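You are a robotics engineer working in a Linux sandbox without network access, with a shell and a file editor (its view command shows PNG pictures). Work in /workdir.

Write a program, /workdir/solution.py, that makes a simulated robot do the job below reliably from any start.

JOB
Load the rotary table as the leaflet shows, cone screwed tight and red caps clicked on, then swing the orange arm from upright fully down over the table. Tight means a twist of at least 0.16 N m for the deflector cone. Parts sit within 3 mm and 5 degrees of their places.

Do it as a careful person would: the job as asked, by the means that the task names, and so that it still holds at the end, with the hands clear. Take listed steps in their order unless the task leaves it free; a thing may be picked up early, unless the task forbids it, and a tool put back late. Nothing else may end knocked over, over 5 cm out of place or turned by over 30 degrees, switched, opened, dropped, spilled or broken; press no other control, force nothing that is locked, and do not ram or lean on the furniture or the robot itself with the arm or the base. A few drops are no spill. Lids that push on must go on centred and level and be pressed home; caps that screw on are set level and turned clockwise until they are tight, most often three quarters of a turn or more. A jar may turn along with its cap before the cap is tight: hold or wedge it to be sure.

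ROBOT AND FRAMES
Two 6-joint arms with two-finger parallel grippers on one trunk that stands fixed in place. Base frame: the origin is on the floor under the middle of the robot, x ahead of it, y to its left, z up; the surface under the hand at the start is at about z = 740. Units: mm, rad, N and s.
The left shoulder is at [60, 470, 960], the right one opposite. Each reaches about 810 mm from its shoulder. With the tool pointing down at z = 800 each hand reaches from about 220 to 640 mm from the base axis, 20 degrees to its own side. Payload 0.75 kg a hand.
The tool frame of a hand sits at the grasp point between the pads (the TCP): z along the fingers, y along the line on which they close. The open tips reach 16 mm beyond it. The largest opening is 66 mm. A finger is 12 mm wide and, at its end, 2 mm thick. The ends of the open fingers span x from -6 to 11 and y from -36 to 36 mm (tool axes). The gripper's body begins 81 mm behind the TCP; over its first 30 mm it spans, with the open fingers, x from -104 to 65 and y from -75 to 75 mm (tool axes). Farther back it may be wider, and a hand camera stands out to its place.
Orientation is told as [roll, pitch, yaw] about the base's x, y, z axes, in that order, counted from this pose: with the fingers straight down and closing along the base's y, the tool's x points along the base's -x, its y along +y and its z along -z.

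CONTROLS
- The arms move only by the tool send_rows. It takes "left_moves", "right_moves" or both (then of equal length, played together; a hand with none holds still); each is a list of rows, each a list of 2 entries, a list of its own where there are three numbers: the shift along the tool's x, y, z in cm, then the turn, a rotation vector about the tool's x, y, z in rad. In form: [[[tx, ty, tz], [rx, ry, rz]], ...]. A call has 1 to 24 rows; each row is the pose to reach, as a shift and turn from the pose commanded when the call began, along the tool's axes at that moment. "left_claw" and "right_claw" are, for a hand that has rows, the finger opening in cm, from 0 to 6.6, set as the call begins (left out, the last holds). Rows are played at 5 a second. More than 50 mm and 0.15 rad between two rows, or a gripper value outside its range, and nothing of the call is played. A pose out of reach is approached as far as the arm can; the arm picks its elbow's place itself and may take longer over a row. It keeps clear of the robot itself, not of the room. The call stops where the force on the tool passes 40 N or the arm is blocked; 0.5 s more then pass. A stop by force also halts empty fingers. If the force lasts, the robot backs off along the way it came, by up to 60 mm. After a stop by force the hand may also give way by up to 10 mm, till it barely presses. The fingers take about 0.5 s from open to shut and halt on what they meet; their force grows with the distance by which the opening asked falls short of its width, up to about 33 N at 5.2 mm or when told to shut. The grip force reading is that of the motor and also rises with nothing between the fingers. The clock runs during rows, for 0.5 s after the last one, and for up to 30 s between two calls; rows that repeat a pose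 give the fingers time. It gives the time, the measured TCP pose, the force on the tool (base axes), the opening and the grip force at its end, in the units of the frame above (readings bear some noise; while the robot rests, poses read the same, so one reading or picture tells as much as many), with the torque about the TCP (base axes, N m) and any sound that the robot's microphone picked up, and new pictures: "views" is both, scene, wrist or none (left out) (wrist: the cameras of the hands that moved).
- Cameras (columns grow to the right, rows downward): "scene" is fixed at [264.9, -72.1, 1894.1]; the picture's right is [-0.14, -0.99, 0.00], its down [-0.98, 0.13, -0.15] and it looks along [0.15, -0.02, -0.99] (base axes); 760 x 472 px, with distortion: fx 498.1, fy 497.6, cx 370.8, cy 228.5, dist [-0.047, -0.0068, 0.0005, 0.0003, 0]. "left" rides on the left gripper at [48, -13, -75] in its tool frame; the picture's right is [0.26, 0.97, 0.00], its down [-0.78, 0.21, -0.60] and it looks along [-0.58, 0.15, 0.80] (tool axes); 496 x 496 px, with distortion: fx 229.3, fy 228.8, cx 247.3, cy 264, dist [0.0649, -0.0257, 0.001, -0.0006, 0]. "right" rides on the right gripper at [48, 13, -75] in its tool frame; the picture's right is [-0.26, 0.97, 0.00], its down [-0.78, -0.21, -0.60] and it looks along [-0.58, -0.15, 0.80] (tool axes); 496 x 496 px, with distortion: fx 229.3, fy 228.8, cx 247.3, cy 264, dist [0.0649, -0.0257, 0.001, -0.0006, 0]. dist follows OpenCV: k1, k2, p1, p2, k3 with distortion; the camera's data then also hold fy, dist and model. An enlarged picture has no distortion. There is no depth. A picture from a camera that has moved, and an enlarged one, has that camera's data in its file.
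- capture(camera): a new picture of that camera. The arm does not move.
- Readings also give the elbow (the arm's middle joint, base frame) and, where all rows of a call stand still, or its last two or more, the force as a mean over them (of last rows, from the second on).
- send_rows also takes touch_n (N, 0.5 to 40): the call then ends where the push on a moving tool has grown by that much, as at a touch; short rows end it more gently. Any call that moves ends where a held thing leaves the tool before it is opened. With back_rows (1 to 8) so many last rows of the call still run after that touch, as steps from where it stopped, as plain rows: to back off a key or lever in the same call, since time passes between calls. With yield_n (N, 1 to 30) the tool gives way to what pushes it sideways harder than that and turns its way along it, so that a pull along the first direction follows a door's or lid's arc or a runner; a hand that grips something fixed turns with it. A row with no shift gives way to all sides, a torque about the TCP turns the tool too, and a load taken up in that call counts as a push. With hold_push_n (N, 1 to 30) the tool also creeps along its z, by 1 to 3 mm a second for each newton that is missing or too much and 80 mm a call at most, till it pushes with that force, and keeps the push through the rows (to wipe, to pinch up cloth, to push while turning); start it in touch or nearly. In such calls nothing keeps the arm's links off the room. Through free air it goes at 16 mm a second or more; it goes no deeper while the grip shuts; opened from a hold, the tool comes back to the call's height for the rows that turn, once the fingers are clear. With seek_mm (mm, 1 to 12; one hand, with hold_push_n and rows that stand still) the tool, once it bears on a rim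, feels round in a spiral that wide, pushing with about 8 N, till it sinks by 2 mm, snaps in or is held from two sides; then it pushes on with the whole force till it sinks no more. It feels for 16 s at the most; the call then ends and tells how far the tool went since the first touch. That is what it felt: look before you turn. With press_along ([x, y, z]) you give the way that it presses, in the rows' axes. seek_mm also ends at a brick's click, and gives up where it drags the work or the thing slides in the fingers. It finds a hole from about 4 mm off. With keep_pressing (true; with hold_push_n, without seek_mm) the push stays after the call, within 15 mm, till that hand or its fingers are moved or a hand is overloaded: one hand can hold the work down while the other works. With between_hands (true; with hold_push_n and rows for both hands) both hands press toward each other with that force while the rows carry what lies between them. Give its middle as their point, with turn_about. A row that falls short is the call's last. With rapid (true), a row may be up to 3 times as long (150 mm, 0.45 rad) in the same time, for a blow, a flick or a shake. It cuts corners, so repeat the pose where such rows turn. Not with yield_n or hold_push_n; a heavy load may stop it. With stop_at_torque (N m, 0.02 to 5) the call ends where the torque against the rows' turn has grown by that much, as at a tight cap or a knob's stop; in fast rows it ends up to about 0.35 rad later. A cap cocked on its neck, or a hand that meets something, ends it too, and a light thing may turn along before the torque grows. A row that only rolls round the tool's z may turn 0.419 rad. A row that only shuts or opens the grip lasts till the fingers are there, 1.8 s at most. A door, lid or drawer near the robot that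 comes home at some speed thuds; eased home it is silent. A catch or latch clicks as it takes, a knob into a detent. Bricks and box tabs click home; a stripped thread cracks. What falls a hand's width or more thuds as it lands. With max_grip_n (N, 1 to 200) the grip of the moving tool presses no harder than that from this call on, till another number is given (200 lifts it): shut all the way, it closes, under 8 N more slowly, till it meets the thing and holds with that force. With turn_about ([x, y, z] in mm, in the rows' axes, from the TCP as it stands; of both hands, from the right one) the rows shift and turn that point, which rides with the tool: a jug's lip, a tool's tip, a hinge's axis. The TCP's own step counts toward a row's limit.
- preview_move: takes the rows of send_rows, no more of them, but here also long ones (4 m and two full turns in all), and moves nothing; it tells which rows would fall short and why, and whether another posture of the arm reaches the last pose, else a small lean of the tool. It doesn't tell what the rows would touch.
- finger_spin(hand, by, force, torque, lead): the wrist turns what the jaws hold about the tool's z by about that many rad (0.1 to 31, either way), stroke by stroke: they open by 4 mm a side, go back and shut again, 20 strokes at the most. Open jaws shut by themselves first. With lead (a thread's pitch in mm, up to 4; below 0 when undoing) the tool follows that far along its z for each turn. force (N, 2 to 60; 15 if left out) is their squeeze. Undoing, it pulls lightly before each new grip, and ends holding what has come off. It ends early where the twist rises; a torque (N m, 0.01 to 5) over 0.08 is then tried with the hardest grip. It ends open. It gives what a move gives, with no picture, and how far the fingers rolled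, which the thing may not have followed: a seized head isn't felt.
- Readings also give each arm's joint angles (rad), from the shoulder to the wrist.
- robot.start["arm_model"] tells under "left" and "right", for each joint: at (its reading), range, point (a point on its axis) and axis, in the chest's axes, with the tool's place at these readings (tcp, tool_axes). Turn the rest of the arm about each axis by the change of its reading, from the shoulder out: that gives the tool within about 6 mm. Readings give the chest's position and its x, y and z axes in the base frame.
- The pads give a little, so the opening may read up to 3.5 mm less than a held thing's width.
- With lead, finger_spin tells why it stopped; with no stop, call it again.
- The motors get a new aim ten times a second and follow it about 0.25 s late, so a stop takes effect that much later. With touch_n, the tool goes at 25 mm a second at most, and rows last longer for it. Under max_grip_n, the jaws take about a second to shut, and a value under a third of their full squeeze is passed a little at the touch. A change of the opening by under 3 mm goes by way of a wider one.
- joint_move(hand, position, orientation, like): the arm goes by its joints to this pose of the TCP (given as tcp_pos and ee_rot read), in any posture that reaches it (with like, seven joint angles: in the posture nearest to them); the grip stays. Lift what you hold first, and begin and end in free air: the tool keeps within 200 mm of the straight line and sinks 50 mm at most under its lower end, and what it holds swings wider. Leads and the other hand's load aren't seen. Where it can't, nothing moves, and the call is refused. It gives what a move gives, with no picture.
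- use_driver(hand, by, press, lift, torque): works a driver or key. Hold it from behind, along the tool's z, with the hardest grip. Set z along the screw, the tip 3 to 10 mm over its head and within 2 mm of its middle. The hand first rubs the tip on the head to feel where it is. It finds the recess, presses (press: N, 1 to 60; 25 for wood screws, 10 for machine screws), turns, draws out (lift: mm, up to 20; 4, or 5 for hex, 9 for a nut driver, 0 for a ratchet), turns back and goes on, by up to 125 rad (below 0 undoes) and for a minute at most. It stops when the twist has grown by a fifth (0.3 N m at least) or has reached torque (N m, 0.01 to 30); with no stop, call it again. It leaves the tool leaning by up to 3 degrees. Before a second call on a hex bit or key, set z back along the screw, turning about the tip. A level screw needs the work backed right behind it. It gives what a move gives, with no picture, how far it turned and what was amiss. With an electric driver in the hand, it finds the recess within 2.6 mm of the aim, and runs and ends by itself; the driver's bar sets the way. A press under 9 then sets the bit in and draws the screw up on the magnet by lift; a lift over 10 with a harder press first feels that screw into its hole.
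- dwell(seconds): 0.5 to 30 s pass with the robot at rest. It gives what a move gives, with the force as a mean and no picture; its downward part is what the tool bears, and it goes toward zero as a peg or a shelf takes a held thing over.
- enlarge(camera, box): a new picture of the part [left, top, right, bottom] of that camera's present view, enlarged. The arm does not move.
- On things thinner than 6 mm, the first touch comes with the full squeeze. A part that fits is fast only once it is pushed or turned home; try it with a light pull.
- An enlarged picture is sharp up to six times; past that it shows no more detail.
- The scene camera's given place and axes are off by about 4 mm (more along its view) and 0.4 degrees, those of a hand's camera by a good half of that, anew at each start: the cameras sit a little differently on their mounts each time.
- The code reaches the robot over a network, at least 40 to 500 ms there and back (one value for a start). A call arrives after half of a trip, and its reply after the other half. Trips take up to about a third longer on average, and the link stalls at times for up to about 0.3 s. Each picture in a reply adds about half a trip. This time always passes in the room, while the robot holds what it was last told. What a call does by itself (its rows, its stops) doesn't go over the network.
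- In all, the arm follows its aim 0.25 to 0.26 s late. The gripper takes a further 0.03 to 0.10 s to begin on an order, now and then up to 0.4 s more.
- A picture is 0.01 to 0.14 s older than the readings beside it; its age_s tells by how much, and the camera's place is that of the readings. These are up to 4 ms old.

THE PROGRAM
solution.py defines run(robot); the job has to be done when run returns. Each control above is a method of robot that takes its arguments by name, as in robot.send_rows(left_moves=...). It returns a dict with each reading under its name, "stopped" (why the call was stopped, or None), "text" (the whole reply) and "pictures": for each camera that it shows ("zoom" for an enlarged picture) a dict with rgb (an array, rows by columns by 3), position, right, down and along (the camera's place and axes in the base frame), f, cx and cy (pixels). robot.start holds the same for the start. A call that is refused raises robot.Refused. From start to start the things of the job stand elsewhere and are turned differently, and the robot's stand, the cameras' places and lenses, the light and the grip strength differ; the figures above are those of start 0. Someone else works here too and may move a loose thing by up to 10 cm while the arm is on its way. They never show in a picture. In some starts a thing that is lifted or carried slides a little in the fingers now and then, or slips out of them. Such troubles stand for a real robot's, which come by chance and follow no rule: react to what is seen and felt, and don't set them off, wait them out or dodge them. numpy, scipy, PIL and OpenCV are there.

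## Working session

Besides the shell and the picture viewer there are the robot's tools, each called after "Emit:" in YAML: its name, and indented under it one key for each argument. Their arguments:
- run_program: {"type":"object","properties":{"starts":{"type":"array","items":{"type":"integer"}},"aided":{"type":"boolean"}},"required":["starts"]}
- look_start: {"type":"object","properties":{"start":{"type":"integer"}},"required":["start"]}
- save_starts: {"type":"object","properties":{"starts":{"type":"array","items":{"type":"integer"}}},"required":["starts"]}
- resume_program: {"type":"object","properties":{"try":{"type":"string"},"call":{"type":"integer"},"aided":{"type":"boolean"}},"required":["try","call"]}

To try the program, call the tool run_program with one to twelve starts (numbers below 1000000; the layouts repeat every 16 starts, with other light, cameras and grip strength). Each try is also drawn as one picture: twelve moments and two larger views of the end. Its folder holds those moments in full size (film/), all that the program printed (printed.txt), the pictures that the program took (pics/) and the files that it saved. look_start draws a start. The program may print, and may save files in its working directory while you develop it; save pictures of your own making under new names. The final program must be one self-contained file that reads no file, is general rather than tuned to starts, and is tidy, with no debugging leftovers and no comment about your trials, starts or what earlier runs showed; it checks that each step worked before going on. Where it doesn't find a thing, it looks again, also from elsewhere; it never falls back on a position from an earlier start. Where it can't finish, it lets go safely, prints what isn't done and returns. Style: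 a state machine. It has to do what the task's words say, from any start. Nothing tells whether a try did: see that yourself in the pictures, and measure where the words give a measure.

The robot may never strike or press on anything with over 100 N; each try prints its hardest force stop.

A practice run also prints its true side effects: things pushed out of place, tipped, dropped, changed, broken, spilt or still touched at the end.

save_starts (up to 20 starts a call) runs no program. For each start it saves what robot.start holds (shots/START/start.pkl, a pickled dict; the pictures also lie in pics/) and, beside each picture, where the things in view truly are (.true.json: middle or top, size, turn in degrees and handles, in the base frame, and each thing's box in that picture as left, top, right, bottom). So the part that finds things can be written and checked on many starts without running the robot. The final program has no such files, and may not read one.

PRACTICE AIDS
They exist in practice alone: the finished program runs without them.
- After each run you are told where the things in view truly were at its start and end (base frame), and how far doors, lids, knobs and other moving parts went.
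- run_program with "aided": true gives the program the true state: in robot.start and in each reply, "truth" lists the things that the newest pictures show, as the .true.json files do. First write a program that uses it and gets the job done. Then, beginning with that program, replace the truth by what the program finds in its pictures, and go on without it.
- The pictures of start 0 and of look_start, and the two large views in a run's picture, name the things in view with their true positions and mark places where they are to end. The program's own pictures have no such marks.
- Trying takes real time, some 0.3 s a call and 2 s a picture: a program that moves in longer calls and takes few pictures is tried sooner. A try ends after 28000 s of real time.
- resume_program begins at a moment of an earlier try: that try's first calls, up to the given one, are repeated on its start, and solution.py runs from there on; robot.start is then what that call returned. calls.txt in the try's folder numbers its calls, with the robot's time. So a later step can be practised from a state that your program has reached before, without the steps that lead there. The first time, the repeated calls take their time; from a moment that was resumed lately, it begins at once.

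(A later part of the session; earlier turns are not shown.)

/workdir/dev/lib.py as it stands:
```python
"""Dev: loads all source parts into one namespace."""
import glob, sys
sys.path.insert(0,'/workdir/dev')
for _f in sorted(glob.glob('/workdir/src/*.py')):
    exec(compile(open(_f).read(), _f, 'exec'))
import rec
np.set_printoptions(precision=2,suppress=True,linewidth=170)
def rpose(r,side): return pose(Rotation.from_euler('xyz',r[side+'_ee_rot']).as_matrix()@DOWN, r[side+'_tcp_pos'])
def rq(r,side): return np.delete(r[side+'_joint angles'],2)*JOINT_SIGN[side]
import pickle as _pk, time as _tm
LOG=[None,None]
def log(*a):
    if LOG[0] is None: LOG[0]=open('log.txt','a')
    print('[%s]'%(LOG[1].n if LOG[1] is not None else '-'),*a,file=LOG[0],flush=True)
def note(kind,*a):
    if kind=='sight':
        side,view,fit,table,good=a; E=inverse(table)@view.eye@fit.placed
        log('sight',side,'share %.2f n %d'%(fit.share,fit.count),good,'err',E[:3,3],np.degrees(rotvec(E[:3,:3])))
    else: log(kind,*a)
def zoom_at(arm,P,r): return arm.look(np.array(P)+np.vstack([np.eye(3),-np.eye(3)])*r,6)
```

```bash
cd /workdir && ls -la . src dev runs && wc -l src/* dev/*.py solution.py
```

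```text
.:
total 44
drwxr-xr-x  9 agent agent 4096 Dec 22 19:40 .
drwxr-xr-x 22 root  root  4096 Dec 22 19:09 ..
drwxr-xr-x  3 agent agent 4096 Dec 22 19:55 dev
drwxr-xr-x  2 agent agent 4096 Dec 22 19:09 pics
drwxr-xr-x 11 agent agent 4096 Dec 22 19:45 runs
drwxr-xr-x 18 agent agent 4096 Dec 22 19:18 shots
-rw-r--r--  1 agent agent 2217 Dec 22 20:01 solution.py
drwxr-xr-x  2 agent agent 4096 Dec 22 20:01 src
drwxr-xr-x  3 agent agent 4096 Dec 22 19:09 start0
drwxr-xr-x  2 agent agent 4096 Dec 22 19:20 view

dev:
total 36
drwxr-xr-x 3 agent agent 4096 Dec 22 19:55 .
drwxr-xr-x 9 agent agent 4096 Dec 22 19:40 ..
drwxr-xr-x 2 agent agent 4096 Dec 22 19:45 __pycache__
-rw-r--r-- 1 agent agent 1814 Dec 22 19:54 cal1.py
-rw-r--r-- 1 agent agent 2488 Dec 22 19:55 cal2.py
-rw-r--r-- 1 agent agent 1601 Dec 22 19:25 geo.py
-rw-r--r-- 1 agent agent 1004 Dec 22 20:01 lib.py
-rw-r--r-- 1 agent agent 1461 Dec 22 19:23 rec.py
-rw-r--r-- 1 agent agent 2589 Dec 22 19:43 rigfit.py

runs:
total 44
drwxr-xr-x 11 agent agent 4096 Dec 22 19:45 .
drwxr-xr-x  9 agent agent 4096 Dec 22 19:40 ..
drwxr-xr-x  4 agent agent 4096 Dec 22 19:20 002_start14
drwxr-xr-x  4 agent agent 4096 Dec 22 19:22 003_start4
drwxr-xr-x  4 agent agent 4096 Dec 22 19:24 004_start0
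drwxr-xr-x  4 agent agent 4096 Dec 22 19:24 004_start1
drwxr-xr-x  4 agent agent 4096 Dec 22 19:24 004_start4
drwxr-xr-x  4 agent agent 4096 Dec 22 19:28 005_start4
drwxr-xr-x  4 agent agent 4096 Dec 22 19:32 006_start0
drwxr-xr-x  4 agent agent 4096 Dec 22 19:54 007_start0
drwxr-xr-x  4 agent agent 4096 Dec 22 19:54 007_start7

src:
total 68
drwxr-xr-x 2 agent agent  4096 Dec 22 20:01 .
drwxr-xr-x 9 agent agent  4096 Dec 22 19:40 ..
-rw-r--r-- 1 agent agent   193 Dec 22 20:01 00_head.py
-rw-r--r-- 1 agent agent  4480 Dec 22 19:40 10_kinematics.py
-rw-r--r-- 1 agent agent  9884 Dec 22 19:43 20_edges.py
-rw-r--r-- 1 agent agent  2376 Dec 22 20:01 30_things.py
-rw-r--r-- 1 agent agent  4705 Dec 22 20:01 40_room.py
-rw-r--r-- 1 agent agent 11372 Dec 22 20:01 50_arm.py
-rw-r--r-- 1 agent agent  2547 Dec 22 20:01 55_route.py
-rw-r--r-- 1 agent agent  5647 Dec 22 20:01 70_setup.py
    7 src/00_head.py
  138 src/10_kinematics.py
  213 src/20_edges.py
   44 src/30_things.py
  102 src/40_room.py
  245 src/50_arm.py
   52 src/55_route.py
  117 src/70_setup.py
   22 dev/cal1.py
   37 dev/cal2.py
   29 dev/geo.py
   20 dev/lib.py
   34 dev/rec.py
   44 dev/rigfit.py
   27 solution.py
 1131 total
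```

```bash
cd /workdir && cat src/00_head.py src/10_kinematics.py src/20_edges.py src/30_things.py
```

```text
from itertools import product

import cv2
import numpy as np
from scipy.optimize import least_squares
from scipy.spatial import ConvexHull, cKDTree
from scipy.spatial.transform import Rotation
# ---------------------------------------------------------------- poses

DOWN = np.diag([-1.0, 1.0, -1.0])  # tool axes with the fingers straight down
UP = np.array([0.0, 0.0, 1.0])


def rot(vector):
    return Rotation.from_rotvec(np.asarray(vector, float)).as_matrix()


def rotvec(matrix):
    return Rotation.from_matrix(matrix).as_rotvec()


def pose(matrix=None, position=(0, 0, 0)):
    out = np.eye(4)
    if matrix is not None:
        out[:3, :3] = matrix
    out[:3, 3] = position
    return out


def inverse(t):
    return pose(t[:3, :3].T, -t[:3, :3].T @ t[:3, 3])


def apply(t, points):
    return np.asarray(points, float) @ t[:3, :3].T + t[:3, 3]


def shifted(t, shift):
    return pose(t[:3, :3], t[:3, 3] + shift)


def unit(v):
    v = np.asarray(v, float)
    return v / np.maximum(np.linalg.norm(v, axis=-1, keepdims=True), 1e-12)


def turn_between(a, b):
    """The shortest turn that takes direction a to direction b."""
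    a, b = unit(a), unit(b)
    axis = np.cross(a, b)
    if np.linalg.norm(axis) < 1e-9:
        return np.eye(3) if a @ b > 0 else rot(np.pi * unit(np.cross(a, [0.6, 0.7, 0.3])))
    return rot(unit(axis) * np.arctan2(np.linalg.norm(axis), a @ b))


def blend(a, b, share):
    turn = rot(share * rotvec(b[:3, :3] @ a[:3, :3].T))
    return pose(turn @ a[:3, :3], a[:3, 3] + share * (b[:3, 3] - a[:3, 3]))


def gap(a, b):
    """Distance and angle between two poses."""
    cosine = (np.trace(a[:3, :3].T @ b[:3, :3]) - 1) / 2
    return np.linalg.norm(a[:3, 3] - b[:3, 3]), np.arccos(np.clip(cosine, -1, 1))


def wrap(angle):
    return (angle + np.pi) % (2 * np.pi) - np.pi


def about_z(a):
    c, s = np.cos(a), np.sin(a)
    return np.array([[c, -s, 0], [s, c, 0], [0, 0, 1.0]])


def about_y(a):
    c, s = np.cos(a), np.sin(a)
    return np.array([[c, 0, s], [0, 1.0, 0], [-s, 0, c]])


def hand_axes(yaw, lean=0.0):
    """Tool axes for a heading; with lean > 0 the fingers point forward along it."""
    return about_z(yaw) @ about_y(-lean) @ DOWN


# ---------------------------------------------------------------- kinematics

UPPER_ARM = np.array([59.55, 0.0, 300.0])
FOREARM = 300.0
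WRIST_TO_TCP = 199.7
JOINT_LOW = np.array([-3.054, -1.815, 0.035, -3.054, -1.833, -3.054])
JOINT_HIGH = np.array([3.054, 1.222, 3.107, 3.054, 2.199, 3.054])
SHOULDER = {"left": np.array([60.0, 470.0, 960.0]), "right": np.array([60.0, -470.0, 960.0])}
JOINT_SIGN = {"left": np.array([-1, 1, 1, -1, 1, -1.0]), "right": np.ones(6)}


def chain(side, q):
    """Tool pose, and a point on and the direction of each joint's axis."""
    r1 = about_z(q[0])
    r2 = r1 @ about_y(q[1])
    r3 = r2 @ about_y(q[2])
    r4 = r3 @ about_z(q[3])
    r5 = r4 @ about_y(q[4])
    shoulder = SHOULDER[side]
    elbow = shoulder + r2 @ UPPER_ARM
    wrist = elbow + r3[:, 2] * FOREARM
    tool = pose(r5 @ about_z(q[5]), wrist + r5[:, 2] * WRIST_TO_TCP)
    points = np.array([shoulder, shoulder, elbow, wrist, wrist, wrist])
    axes = np.array([UP, r1[:, 1], r1[:, 1], r3[:, 2], r4[:, 1], r5[:, 2]])
    return tool, points, axes


def forward(side, q):
    return chain(side, q)[0]


def jacobian(side, q, point=None):
    tool, points, axes = chain(side, q)
    point = tool[:3, 3] if point is None else point
    return np.vstack([np.cross(axes, point - points).T, axes.T])


def solve_joints(side, tool, near=None):
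    """Elbow-up joint angles for a tool pose, or None where it is out of reach."""
    wrist = tool[:3, 3] - tool[:3, 2] * WRIST_TO_TCP - SHOULDER[side]
    upper, span = np.linalg.norm(UPPER_ARM), np.linalg.norm(wrist)
    cosine = (span ** 2 - upper ** 2 - FOREARM ** 2) / (2 * upper * FOREARM)
    if abs(cosine) >= 1:
        return None
    bend, crank = np.arccos(cosine), np.arctan2(UPPER_ARM[0], UPPER_ARM[2])
    q1 = np.arctan2(wrist[1], wrist[0])
    q2 = (np.arctan2(np.hypot(wrist[0], wrist[1]), wrist[2]) - crank
          - np.arctan2(FOREARM * np.sin(bend), upper + FOREARM * np.cos(bend)))
    q3 = bend + crank
    m = (about_z(q1) @ about_y(q2 + q3)).T @ tool[:3, :3]
    q = np.array([q1, q2, q3, np.arctan2(m[1, 2], m[0, 2]), np.arccos(np.clip(m[2, 2], -1, 1)),
                  np.arctan2(m[2, 1], -m[2, 0])])
    if abs(q[3] - (0.0 if near is None else near[3])) > np.pi / 2:
        q[3:] = wrap(q[3] + np.pi), -q[4], wrap(q[5] + np.pi)
    return q


def joint_room(q):
    """How far the nearest joint is from the end of its range."""
    return min((q - JOINT_LOW).min(), (JOINT_HIGH - q).min())
# ---------------------------------------------------------------- pictures and edge fitting


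class View:
    """A picture with its lens; eye is the camera's pose as the robot reports it."""

    def __init__(self, picture):
        self.rgb = np.asarray(picture["rgb"]).astype(np.float32)
        self.size = np.array(self.rgb.shape[1::-1])
        self.focal = np.array([picture["f"], picture.get("fy", picture["f"])], float)
        self.centre = np.array([picture["cx"], picture["cy"]], float)
        self.dist = np.array(picture.get("dist", np.zeros(5)), float)
        axes = np.array([picture["right"], picture["down"], picture["along"]], float).T
        self.eye = pose(rot(rotvec(axes)), picture["position"])
        self.layers = {}

    def pixels(self, points):
        """Pixels of points given in the camera's axes."""
        xy = points[..., :2] / np.maximum(points[..., 2:], 1.0)
        if self.dist.any():
            k1, k2, p1, p2, k3 = self.dist
            x, y = xy[..., 0], xy[..., 1]
            r2 = np.minimum(x * x + y * y, 2.8)
            gain = 1 + r2 * (k1 + r2 * (k2 + r2 * k3))
            xy = np.stack([x * gain + 2 * p1 * x * y + p2 * (r2 + 2 * x * x),
                           y * gain + p1 * (r2 + 2 * y * y) + 2 * p2 * x * y], -1)
        return xy * self.focal + self.centre

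    def rays(self, pixels):
        """Directions, in the camera's axes, of the given pixels."""
        pixels = np.atleast_2d(np.asarray(pixels, float))
        rays = np.c_[(pixels - self.centre) / self.focal, np.ones(len(pixels))]
        for _ in range(8 if self.dist.any() else 0):
            rays[:, :2] += (pixels - self.pixels(rays)) / self.focal
        return rays

    def inside(self, pixels, margin=0):
        return ((pixels >= margin) & (pixels <= self.size - 1 - margin)).all(-1)

    def layer(self, name):
        """The picture as one of the quantities in which edges are sought."""
        if name not in self.layers:
            if name == "tone":
                image = 40 * np.log(self.rgb + 25)
            else:
                red, green, blue = np.moveaxis(self.rgb, 2, 0)
                image = {"blue": blue - red, "yellow": (red + green) / 2 - blue,
                         "red": red - (green + blue) / 2}[name]
                image = 60 * image / (self.rgb.max(2) + 25)
            self.layers[name] = cv2.GaussianBlur(image, (0, 0), 0.6)
        return self.layers[name]


def sample(image, pixels):
    pixels = pixels.astype(np.float32)
    return cv2.remap(image, pixels[..., 0], pixels[..., 1], cv2.INTER_LINEAR,
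                     borderMode=cv2.BORDER_REPLICATE)


class Hull:
    """A convex body, kept as its corners and its faces' planes."""

    def __init__(self, corners, planes=None):
        self.corners = np.asarray(corners, float)
        if planes is None:
            planes = np.unique(ConvexHull(self.corners).equations.round(5), axis=0)
        self.planes = planes

    def moved(self, t):
        return Hull(apply(t, self.corners), self.planes @ inverse(t))

    def distance(self, points):
        return (points @ self.planes[:, :3].T + self.planes[:, 3]).max(-1)

    def hides(self, eye, points, margin=0.0):
        """Which of the points lie behind or in the body, seen from the eye."""
        start = self.planes[:, :3] @ eye + self.planes[:, 3] - margin
        slope = (points - eye) @ self.planes[:, :3].T
        cut = -start / np.where(np.abs(slope) < 1e-9, 1e-9, slope)
        enter = np.where(slope < 0, cut, 0).max(1)
        return enter < np.where(slope < 0, 1, cut).min(1, initial=1)


def box(x, y, z):
    return Hull([(a, b, c) for a in x for b in y for c in z])


def circle(radius, z=0.0, count=12, phase=0.0):
    angle = phase + np.arange(count) * 2 * np.pi / count
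    return np.c_[radius * np.cos(angle), radius * np.sin(angle), np.full(count, z)]


def drum(radius, low, high):
    return Hull(np.vstack([circle(radius * 1.02, low), circle(radius * 1.02, high)]))


class Edges:
    """Points on a thing's edges, each with a tangent, a layer to look in and a sense.

    Sense 1 says that the layer rises towards the side given by `across`; 0 leaves it open.
    """

    def __init__(self, points, tangents, across=None, sense=0, layer="tone", weight=1.0):
        count = len(points)
        self.points, self.tangents = np.asarray(points, float), np.asarray(tangents, float)
        self.across = np.zeros((count, 3)) if across is None else np.asarray(across, float)
        self.sense = np.broadcast_to(sense, count)
        self.layer = np.broadcast_to(layer, count)
        self.weight = np.broadcast_to(weight, count)

    def fields(self):
        return self.points, self.tangents, self.across, self.sense, self.layer, self.weight

    def only(self, keep):
        return Edges(*(field[keep] for field in self.fields()))

    def moved(self, t):
        turn = t[:3, :3].T
        return Edges(apply(t, self.points), self.tangents @ turn, self.across @ turn,
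                     self.sense, self.layer, self.weight)

    @staticmethod
    def join(items):
        return Edges(*(np.concatenate(f) for f in zip(*(item.fields() for item in items))))


def rim(radius, z, step, **look):
    points = circle(radius, z, max(12, int(2 * np.pi * radius / step)))
    outward = unit(points * [1, 1, 0])
    return Edges(points, np.cross(UP, outward), outward, **look)


def line(a, b, step, across=(0, 0, 0), **look):
    a, b = np.asarray(a, float), np.asarray(b, float)
    count = max(1, int(round(np.linalg.norm(b - a) / step)))
    points = a + (np.arange(count)[:, None] + 0.5) / count * (b - a)
    return Edges(points, np.tile(unit(b - a), (count, 1)), np.tile(across, (count, 1)), **look)


def in_picture(view, edges, placed, hulls=(), margin=3):
    """The edges that the camera sees, in its axes, with their pixels and normals."""
    edges = edges.moved(placed)
    pixels = view.pixels(edges.points)
    keep = view.inside(pixels, margin) & (edges.points[:, 2] > 10)
    for hull in hulls:
        keep &= ~hull.hides(np.zeros(3), edges.points, 0.8)
    edges, pixels = edges.only(keep), pixels[keep]
    normals = unit(view.pixels(edges.points + 0.1 * edges.tangents) - pixels)[:, ::-1] * [1, -1]
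    side = ((view.pixels(edges.points + 0.1 * edges.across) - pixels) * normals).sum(1)
    return edges, pixels, normals * np.where(side < 0, -1, 1)[:, None]


def find_edges(view, edges, pixels, normals, reach):
    """For each edge point, the offset along its normal to the picture's edge, and its contrast."""
    steps = np.arange(-reach - 1.5, reach + 1.6, 0.5)
    spots = pixels[:, None] + steps[None, :, None] * normals[:, None]
    along = (normals[:, ::-1] * [1, -1])[:, None]
    slope = np.zeros((len(pixels), len(steps) - 4))
    for name in set(edges.layer):
        rows = edges.layer == name
        profile = sum(sample(view.layer(name), spots[rows] + k * along[rows]) for k in (-1, 0, 1)) / 3
        change = (profile[:, 4:] - profile[:, :-4]) / 2
        sense = edges.sense[rows, None]
        if change.ndim == 3:
            signed = change.mean(2) * sense
            change = np.where(signed >= 0, np.sqrt((change ** 2).mean(2)), signed)
        else:
            change = np.where(sense == 0, np.abs(change), change * sense)
        slope[rows] = change
    before, here, after = slope[:, :-2], slope[:, 1:-1], slope[:, 2:]
    where = steps[3:-3]
    peaks = np.where((here >= before) & (here > after), np.maximum(here, 0), 0)
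    best = (np.sqrt(peaks) * np.exp(-0.5 * (where / (0.8 * reach)) ** 2)).argmax(1)
    pick = np.arange(len(best)), best
    bend = np.minimum(before[pick] - 2 * here[pick] + after[pick], -1e-6)
    return where[best] + np.clip(0.25 * (before[pick] - after[pick]) / bend, -0.3, 0.3), peaks[pick]


class Fit:
    """A thing's pose in the camera's axes, and how well the picture bears it out."""

    def __init__(self, placed, share=0.0, count=0, spread=None):
        self.placed, self.share, self.count = placed, share, count
        self.spread = np.eye(6) * 1e6 if spread is None else spread


def fit_edges(view, outline, placed, sigma, reaches, hulls=(), prior=None):
    """Moves a pose until the edges outline(eye) lie on those of the picture.

    sigma tells how far the pose may be from the prior: three shifts and three turns, in its axes.
    """
    prior = placed if prior is None else prior
    stiffness = np.diag(1 / np.asarray(sigma, float) ** 2)
    for reach in reaches:
        edges, pixels, normals = in_picture(view, outline(inverse(placed)[:3, 3]), placed, hulls)
        if len(pixels) < 12:
            return Fit(placed)
        offset, contrast = find_edges(view, edges, pixels, normals, reach)
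        trust = edges.weight * contrast ** 2 / (contrast ** 2 + 1.0)
        axes, arms = prior[:3, :3].T, edges.points - placed[:3, 3]
        motions = [np.broadcast_to(a, arms.shape) for a in axes] + [np.cross(a, arms) for a in axes]
        slopes = np.stack([((view.pixels(edges.points + 1e-3 * m) - pixels) * normals).sum(1)
                           for m in motions], 1) * 1e3
        away = np.r_[axes @ (placed[:3, 3] - prior[:3, 3]), axes @ rotvec(placed[:3, :3] @ axes)]
        step, noise = np.zeros(6), max(0.5, 0.25 * reach)
        for scale in (2.5, 1.5, 1.0, 1.0):
            weight = trust / (1 + ((offset - slopes @ step) / (scale * noise)) ** 2) ** 2 / noise ** 2
            weight = weight * min(0.5, 60 / len(weight))
            normal = slopes.T @ (slopes * weight[:, None]) + stiffness
            step = np.linalg.solve(normal, slopes.T @ (weight * offset) - stiffness @ away)
        placed = pose(rot(step[3:] @ axes) @ placed[:3, :3], placed[:3, 3] + step[:3] @ axes)
    agree = trust * np.exp(-0.5 * ((offset - slopes @ step) / 0.7) ** 2)
    return Fit(placed, agree.sum() / edges.weight.sum(), agree.sum(), np.linalg.inv(normal))
# ---------------------------------------------------------------- the rotary table
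# Its frame sits on top of the disc, in the middle, with x towards the post of the orange arm.

BENCH_Z = 740.0
DISC_Z = 790.0
SOCKETS = circle(78.0, 0.0, 6, np.pi / 6)
RING_COLOUR = ["blue", "yellow"] * 3
RING_RADII = {"blue": (26.1, 29.15), "yellow": (16.5, 20.1)}
SOCKET_TOP = 18.0
HUB_TOP = 12.0
STUD_TOP = 22.0
HINGE = np.array([140.0, 0.0, 120.0])
RINGS = Edges.join([rim(radius, 0.0, 3.0, sense=sense, layer=colour).moved(pose(None, place))
                    for place, colour in zip(SOCKETS, RING_COLOUR)
                    for radius, sense in zip(RING_RADII[colour], (1, -1))])
SOCKET_HULLS = [drum(12.0, 0.0, SOCKET_TOP).moved(pose(None, place)) for place in SOCKETS]
HUB_HULL = drum(14.0, 0.0, HUB_TOP)
POST_HULL = box((121, 162), (-25, 25), (-40, 140))


def seek_rings(view, eye, centre, span, turns, scales):
    """Rough pose of the rotary table, from its painted rings, within span of the given centre."""
    ticks = np.arange(-span - 116, span + 116.1, 2.0)
    x, y = np.meshgrid(ticks + centre[0], ticks + centre[1])
    stencils = np.zeros((len(turns), 2, 117, 117), np.float32)
    for stencil, turn in zip(stencils, turns):
        for k, place in enumerate(SOCKETS @ about_z(turn).T):
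            middle = np.round((place[:2] / 2 + 58) * 16).astype(int)
            cv2.circle(stencil[k % 2], middle.tolist(), int(4 * sum(RING_RADII[RING_COLOUR[k]])), 1, 2, shift=4)
    best, found = -np.inf, None
    for scale in scales:
        z = eye[2, 3] + (centre[2] - eye[2, 3]) * scale
        points = apply(inverse(eye), np.stack([x, y, np.full_like(x, z)], -1))
        pixels = view.pixels(points)
        seen = view.inside(pixels) & (points[..., 2] > 10)
        paints = [np.clip(sample(view.layer(colour), pixels) - 8, 0, 12) * seen for colour in RING_COLOUR[:2]]
        lines = [cv2.GaussianBlur(p, (0, 0), 1) - cv2.GaussianBlur(p, (0, 0), 4) for p in paints]
        for stencil, turn in zip(stencils, turns):
            score = sum(cv2.matchTemplate(lines[k].astype(np.float32), stencil[k], cv2.TM_CCORR) for k in (0, 1))
            _, top, _, spot = cv2.minMaxLoc(score)
            if top > best:
                best = top
                found = pose(about_z(turn), [centre[0] - span + 2 * spot[0], centre[1] - span + 2 * spot[1], z])
    return found
```

```bash
cd /workdir && cat src/40_room.py src/50_arm.py src/55_route.py
```

```text
# ---------------------------------------------------------------- the hand's body and the room

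def finger_hull(*sections):
    return Hull([(x, y, z) for z, xs, ys in sections for x in xs for y in ys])


# One finger, with y counted outward from where its pad is.
FINGER = [finger_hull((16, (-3.5, 8.5), (0, 2.5)), (-40, (-24, 26), (3, 28))),
          finger_hull((-40, (-27, 29), (3, 29)), (-78, (-27, 29), (4, 32)))]
BODY = [box((-32, 24), (-76, 76), (-106, -76)),
        box((-35, 35), (-36, 36), (-235, -100)),
        Hull([(x, y, z) for y in (-23, 23) for x, z in
              ((-104, -92), (-64, -78), (-20, -106), (-20, -140), (-62, -140), (-98, -122))])]
FOREARM_RADIUS = 42.0
PLATFORM = box((-250, 180), (-602, 602), (780, 835))


def nominal_mount(side):
    """The pose of a hand's camera in its tool frame."""
    s = 1 if side == "left" else -1
    axes = np.array([[0.2557 * s, 0.9668, 0], [-0.776, 0.205 * s, -0.5965], [-0.5765, 0.1526 * s, 0.8027]])
    return pose(rot(rotvec(axes.T)), [47.7, -12.7 * s, -74.6])


CAMERA_BODY = {side: box((-12, 12), (-12, 12), (-24, 1)).moved(nominal_mount(side)) for side in SHOULDER}


def finger_hulls(opening):
    """Both fingers' hulls in the tool frame."""
    sides = [pose(np.diag([1.0, s, 1.0]), [0, s * opening / 2, 0]) for s in (1, -1)]
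    return [hull.moved(t) for t in sides for hull in FINGER]


def box_cloud(x, y, z, step=7.0):
    """Points on the sides and top of a box."""
    ticks = [np.linspace(a, b, int(np.ceil((b - a) / step)) + 1) for a, b in (x, y, z)]
    grid = np.stack(np.meshgrid(*ticks), -1).reshape(-1, 3)
    return grid[np.isin(grid[:, 0], x) | np.isin(grid[:, 1], y) | (grid[:, 2] == z[1])]


def drum_cloud(radius, low, high, step=5.0):
    count = max(8, int(2 * np.pi * radius / step))
    wall = [circle(radius, z, count) for z in np.linspace(low, high, int(np.ceil((high - low) / 8)) + 1)]
    lid = [circle(r, high, max(1, int(2 * np.pi * r / 12))) for r in np.arange(0, radius - 4, 12.0)]
    return np.vstack(wall + lid)


def table_cloud():
    clouds = [box_cloud((-120, 120), (-120, 120), (-38, -38), 6.0), drum_cloud(110, -14, 0, 6.0),
              box_cloud((118, 178), (-36, 36), (-38, -38)), box_cloud((121, 162), (-23, 23), (-38, 140)),
              box_cloud((132, 148), (-30, 30), (112, 128)), drum_cloud(14, 6, HUB_TOP), drum_cloud(4, 16, STUD_TOP)]
    plate = clouds[0]
    clouds[0] = plate[np.hypot(plate[:, 0], plate[:, 1]) > 108]
    return np.vstack(clouds + [drum_cloud(12, 8, SOCKET_TOP) + place for place in SOCKETS])


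def lever_cloud():
    """The orange arm, upright, with its handle, nozzle and hose."""
    return np.vstack([box_cloud((128, 152), (-12, 12), (120, 277)), drum_cloud(11, 277, 317) + [140, 0, 0],
                      box_cloud((96, 128), (-8, 8), (252, 268)), box_cloud((152, 182), (-4, 4), (160, 268), 10.0)])


class Room:
    """What the hands must keep clear of: the bench, the robot's platform and named point clouds."""

    def __init__(self):
        self.clouds = {}

    def without(self, *names):
        return Obstacles([cloud for name, cloud in self.clouds.items() if name not in names])


class Obstacles:
    def __init__(self, clouds):
        self.points = np.vstack([np.zeros((0, 3))] + clouds)
        self.tree = cKDTree(self.points)

    def near(self, centre, radius):
        return self.points[self.tree.query_ball_point(centre, radius)]

    def clearance(self, side, tool, opening, load=None):
        """The hand's distance from the nearest obstacle, up to 40 mm. The fingertips may go
        down to the bench; load is the hull of a carried thing, in the tool frame."""
        body = BODY + [CAMERA_BODY[side]]
        corners = apply(tool, np.vstack([hull.corners for hull in body]))
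        tips = FINGER[0].corners + [0, opening / 2, 0]
        tips = apply(tool, np.vstack([tips, tips * [1, -1, 1]]))
        room = min(40.0, corners[:, 2].min() - BENCH_Z, PLATFORM.distance(corners).min())
        lowest = tips[:, 2].min() - BENCH_Z
        room = min(room, lowest + max(lowest, 0) * 3)
        points = apply(inverse(tool), self.near(apply(tool, [0, 0, -95]), 185))
        if len(points):
            folded = points.copy()
            folded[:, 1] = np.abs(folded[:, 1]) - opening / 2
            room = min([room] + [hull.distance(folded).min() for hull in FINGER]
                       + [hull.distance(points).min() for hull in body + ([load] if load else [])])
        return room

    def arm_clearance(self, side, q):
        _, joints, _ = chain(side, q)
        spine = np.linspace(joints[2], joints[3], 12)
        return min(self.tree.query(spine, distance_upper_bound=120)[0].min(), 120) - FOREARM_RADIUS
# ---------------------------------------------------------------- the arms

JOINT_STIFFNESS = np.array([43.0, 265.0, 227.0, 10.0, 37.0, 10.4])  # N m per rad
SAG_PER_TORQUE = np.array([0.0, 2.45, 1.9, 10.0, 3.0, 0.0]) * 1e-3
DEAD_BAND = np.array([2.5, 4.0, 7.0, 3.0, 4.0, 4.3]) * 1e-3
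DEAD_BAND_PER_TORQUE = np.array([0.0, 1.25, 0.0, 0.0, 0.0, 0.0]) * 1e-3
FULL_OPENING = 66.0

# Calibration: joint offsets, shift of the shoulder, shift and turn of the camera on its mount.
CALIBRATION_SIGMA = np.r_[[0.02] * 3, [0.06] * 3, 10.0, 10.0, 2.0, [2.0] * 3, [0.004] * 3]


class Trouble(Exception):
    """A step did not go as it should."""


class Link:
    """The robot, with its newest readings kept."""

    def __init__(self, robot):
        self.robot = robot
        self.readings = dict(robot.start)

    def call(self, control, **arguments):
        try:
            reply = getattr(self.robot, control)(**arguments)
        except self.robot.Refused as refusal:
            raise Trouble(f"{control} was refused: {refusal}") from None
        if "time" in reply:
            self.readings = reply
        return reply

    def picture(self, camera, window=None):
        if window is None:
            return View(self.call("capture", camera=camera)["pictures"][camera])
        return View(self.call("enlarge", camera=camera, box=[int(v) for v in window])["pictures"]["zoom"])


def gravity_torque(side, q):
    tool, points, axes = chain(side, q)
    bodies = [(1, 0.8, points[1] + 0.68 * (points[2] - points[1])),
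              (2, 0.75, points[2] + 0.52 * (points[3] - points[2])),
              (4, 0.1, points[4] + 45 * tool[:3, 2]), (5, 0.85, apply(tool, [-12, 0, -95]))]
    torque = np.zeros(6)
    for last, mass, centre in bodies:
        arm = centre - points
        torque += 9.81e-3 * mass * (arm[:, 0] * axes[:, 1] - arm[:, 1] * axes[:, 0]) * (np.arange(6) <= last)
    return torque


class Arm:
    """One arm. Poses are true poses in the world; q are motor angles."""

    def __init__(self, link, side):
        self.link, self.side = link, side
        self.lens = View(link.readings["pictures"][side])
        self.calibration = np.zeros(15)
        self.sightings = []
        self.command = None
        self.heading = np.zeros(6)  # the side of its dead band that each joint last moved to
        self.opening = FULL_OPENING

    # What is read

    def read(self, name):
        return self.link.readings[f"{self.side}_{name}"]

    def read_pose(self):
        return pose(Rotation.from_euler("xyz", self.read("ee_rot")).as_matrix() @ DOWN, self.read("tcp_pos"))

    @property
    def q(self):
        coarse = np.delete(self.read("joint angles"), 2) * JOINT_SIGN[self.side]
        fine = solve_joints(self.side, self.read_pose(), coarse)
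        return fine if fine is not None and np.abs(fine - coarse).max() < 0.02 else coarse

    @property
    def width(self):
        return self.read("gripper_width")

    # Calibration

    def tool(self, q=None, calibration=None):
        c = self.calibration if calibration is None else calibration
        return shifted(forward(self.side, (self.q if q is None else q) + c[:6]), c[6:9])

    def mount(self, calibration=None):
        c = self.calibration if calibration is None else calibration
        return pose(rot(c[12:]), c[9:12]) @ nominal_mount(self.side)

    def joints(self, tool, near=None):
        """Motor angles that put the tool at a pose, or None."""
        q = solve_joints(self.side, shifted(tool, -self.calibration[6:9]), near)
        if q is None or joint_room(q - self.calibration[:6]) < 0.05 or q[2] < 0.4:
            return None
        return q - self.calibration[:6]

    def learn(self, q, table, fit):
        """Takes in one sighting of the rotary table and fits the calibration anew."""
        noise = fit.spread + np.diag([0.3, 0.3, 0.3, 0.0012, 0.0012, 0.001]) ** 2
        self.sightings.append((q, inverse(table), fit.placed, np.linalg.cholesky(np.linalg.inv(noise)).T))
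        self.sightings = self.sightings[:8] + self.sightings[8:][-8:]

        def misfit(x):
            c = x * CALIBRATION_SIGMA
            mount, errors = self.mount(c), [x]
            for angles, to_table, placed, weight in self.sightings:
                error = to_table @ self.tool(angles, c) @ mount @ placed
                errors.append(weight @ np.r_[error[:3, 3], rotvec(error[:3, :3])])
            return np.concatenate(errors)

        x = least_squares(misfit, self.calibration / CALIBRATION_SIGMA, loss="soft_l1", f_scale=2.5,
                          max_nfev=12, xtol=1e-3).x
        self.calibration = x * CALIBRATION_SIGMA

    # Looking

    def look(self, points=None, zoom=4.0):
        """A picture from the hand, enlarged round the given world points; its eye is the true one."""
        window = None
        eye = self.tool() @ self.mount()
        if points is not None:
            pixels = np.clip(self.lens.pixels(apply(inverse(eye), points)), 0, self.lens.size)
            low, high = pixels.min(0), pixels.max(0)
            half = max((high - low).max(), self.lens.size[0] / zoom) / 2
            if half < 0.4 * self.lens.size[0]:
                middle = np.clip((low + high) / 2, half, self.lens.size - half)
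                window = np.r_[middle - half, middle + half]
        view = self.link.picture(self.side, window)
        read = solve_joints(self.side, view.eye @ inverse(nominal_mount(self.side)), self.q)
        view.q = self.q if read is None or np.abs(read - self.q).max() > 0.03 else (read + self.q) / 2
        view.tool = self.tool(view.q)
        view.eye = view.tool @ self.mount()
        view.fingers = [hull.moved(inverse(self.mount())) for hull in finger_hulls(self.width)]
        return view

    # Moving

    def jump(self, q):
        """Goes to a posture by the robot's own joint move, which also sets the command anew."""
        target = forward(self.side, q)
        reply = self.link.call("joint_move", hand=self.side, position=target[:3, 3].tolist(),
                               orientation=Rotation.from_matrix(target[:3, :3] @ DOWN).as_euler("xyz").tolist(),
                               like=np.insert(q * JOINT_SIGN[self.side], 2, 0.0).tolist())
        self.command = self.read_pose() if reply["stopped"] else target
        self.heading = np.zeros(6)
        if reply["stopped"]:
            raise Trouble(reply["stopped"])

    def send(self, commands, opening=None, **options):
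        """Plays commanded poses as rows. Returns why it was stopped, or None."""
        rows = []
        for target in commands:
            last = rows[-1] if rows else self.command
            distance, angle = gap(last, target)
            parts = int(max(distance / 48, angle / 0.145)) + 1
            rows += [blend(last, target, (k + 1) / parts) for k in range(parts)]
        if opening is not None:
            self.opening = float(np.clip(opening, 0, FULL_OPENING))
            options[f"{self.side}_claw"] = self.opening / 10
        for first in range(0, len(rows), 24):
            chunk = rows[first:first + 24]
            steps = [inverse(self.command) @ target for target in chunk]
            options[f"{self.side}_moves"] = [[(s[:3, 3] / 10).tolist(), rotvec(s[:3, :3]).tolist()] for s in steps]
            reply = self.link.call("send_rows", **options)
            if reply["stopped"]:
                self.command, self.heading = self.read_pose(), np.zeros(6)
                return reply["stopped"]
            self.command = pose(rot(rotvec(chunk[-1][:3, :3])), chunk[-1][:3, 3])
        return None

    def lead(self, q, heading):
        """How far the command must lie from q for the joints to come to rest there."""
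        torque = gravity_torque(self.side, q)
        return heading * (DEAD_BAND + DEAD_BAND_PER_TORQUE * np.abs(torque)) - SAG_PER_TORQUE * torque

    def follow(self, path, speed=200.0, opening=None, trim=False, push=None, rest=0, **options):
        """Goes through motor postures, making up for sag and friction.

        With trim, what the readings show beyond that is made up for too. push is a force in N and
        the world point where it acts; it is built up at the last posture.
        """
        start = self.q
        nodes = np.array([start] + list(path))
        tools = [forward(self.side, q) for q in nodes]
        lengths = [max(d, 330 * a, 150 * np.abs(dq).max(), 1e-3)
                   for (d, a), dq in zip(map(gap, tools, tools[1:]), np.diff(nodes, axis=0))]
        marks = np.r_[0, np.cumsum(lengths)]
        count = int(np.ceil(marks[-1] / (0.2 * speed)))
        shares = np.r_[0.4, [1.0] * (count - 1), 0.5, 0.2] if count > 2 else np.ones(count)
        spots = np.cumsum(shares) / shares.sum() * marks[-1]
        postures = np.stack([np.interp(spots, marks, nodes[:, j]) for j in range(6)], 1)
        commanded = solve_joints(self.side, self.command, start)
        extra = np.zeros(6)
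        if trim and commanded is not None:
            extra = np.clip(commanded - start - self.lead(start, self.heading), -0.012, 0.012)
        commands, before = [], start
        for q in postures:
            self.heading = np.clip(self.heading + (q - before) / 0.0008, -1, 1)
            extra = extra * np.exp(-np.abs(q - before) / 0.08)
            aim, before = q + self.lead(q, self.heading) + extra, q
            commands.append(aim)
        if push is not None:
            force, point = push
            local = apply(tools[-1] @ inverse(self.tool(before)), point)
            bend = jacobian(self.side, before, local)[:3].T @ force / 1000 / JOINT_STIFFNESS
            count = int(np.ceil(np.linalg.norm(force) / 5))
            commands += [aim + bend * (k + 1) / count for k in range(count)]
        commands += commands[-1:] * rest
        return self.send([forward(self.side, q) for q in commands], opening, **options)

    def line_to(self, target, start=None, near=None, step=12.0):
        """Motor postures along a straight line to a pose, or None."""
        start = self.tool() if start is None else start
        near = self.q if near is None else near
        distance, angle = gap(start, target)
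        count = int(max(distance / step, angle / 0.1)) + 1
        path = []
        for k in range(count):
            q = self.joints(blend(start, target, (k + 1) / count), near)
            if q is None or np.abs(q - near).max() > 0.9:
                return None
            path.append(q)
            near = q
        return path

    def move(self, target, speed=80.0, **options):
        path = self.line_to(target)
        if path is None:
            raise Trouble("a pose is out of reach")
        stopped = self.follow(path, speed, **options)
        if stopped:
            raise Trouble(stopped)

    def settle(self, target, point, tolerance=0.7, tries=5):
        """Creeps up on a pose until the given point of the tool is where it should be."""
        for _ in range(tries):
            error = apply(self.tool(), point) - apply(target, point)
            if np.hypot(error[0], error[1]) < tolerance and abs(error[2]) < 2.5 * tolerance:
                break
            self.move(target, 40.0, trim=True, rest=1)
        return apply(self.tool(), point) - apply(target, point)

    def set_jaws(self, opening, rows=2, **options):
        return self.send([self.command] * rows, opening, **options)
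# ---------------------------------------------------------------- routes through free air

PARK = {side: solve_joints(side, pose(hand_axes(-1.5 * s), [30, 230 * s, 1100]))
        for side, s in (("left", 1), ("right", -1))}


def route_is_clear(arm, obstacles, nodes, opening, load, margin):
    """Whether the way through these postures is free; near its ends it may be as tight as they are."""
    def room(q):
        return min(obstacles.clearance(arm.side, arm.tool(q), opening, load),
                   obstacles.arm_clearance(arm.side, q + arm.calibration[:6]))

    ends = [(arm.tool(q), room(q)) for q in (nodes[0], nodes[-1])]
    for a, b in zip(nodes, nodes[1:]):
        sweep = np.abs(b - a) @ [650, 650, 450, 200, 250, 110] + 1e-6
        share = 0.0
        while share < 1:
            q = a + share * (b - a)
            tool, here = arm.tool(q), room(q)
            needed = min([margin] + [tight - 2 + 0.15 * gap(tool, end)[0] for end, tight in ends])
            if here < needed:
                return False
            share += max(2 * (here - needed), 16.0) / sweep
    return True


def raised(arm, q, rise, pull):
    """The posture with the hand higher by rise and nearer to the shoulder by at least pull."""
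    tool = arm.tool(q)
    inward = unit((SHOULDER[arm.side] - tool[:3, 3]) * [1, 1, 0])
    for more in (0, 15, 40, 80):
        found = arm.joints(shifted(tool, rise * UP + (pull + more) * inward), q)
        if found is not None:
            return found
    return None


def plan_route(arm, obstacles, goal, opening, load=None, start=None, margin=14.0):
    """Postures that lead to the goal, as low and short as is safe, or None."""
    start = arm.q if start is None else start
    heights = [arm.tool(q)[2, 3] for q in (start, goal)]
    for level, pull in ((0, 0), (860, 0), (900, 0), (900, 80), (950, 0), (950, 80), (950, 170), (1040, 100),
                        (1040, 220), (1150, 150)):
        lifts = [max(level - z, 0) for z in heights]
        nodes = [start, raised(arm, start, lifts[0], 0), raised(arm, start, lifts[0], pull),
                 raised(arm, goal, lifts[1], pull), raised(arm, goal, lifts[1], 0), goal]
        if any(q is None for q in nodes):
            continue
        nodes = nodes[:1] + [b for a, b in zip(nodes, nodes[1:]) if np.abs(b - a).max() > 1e-4]
        if route_is_clear(arm, obstacles, nodes, opening, load, margin):
            return [a + share * (b - a) for a, b in zip(nodes, nodes[1:]) for share in (0.25, 0.5, 0.75, 1.0)] or [goal]
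    return None
```

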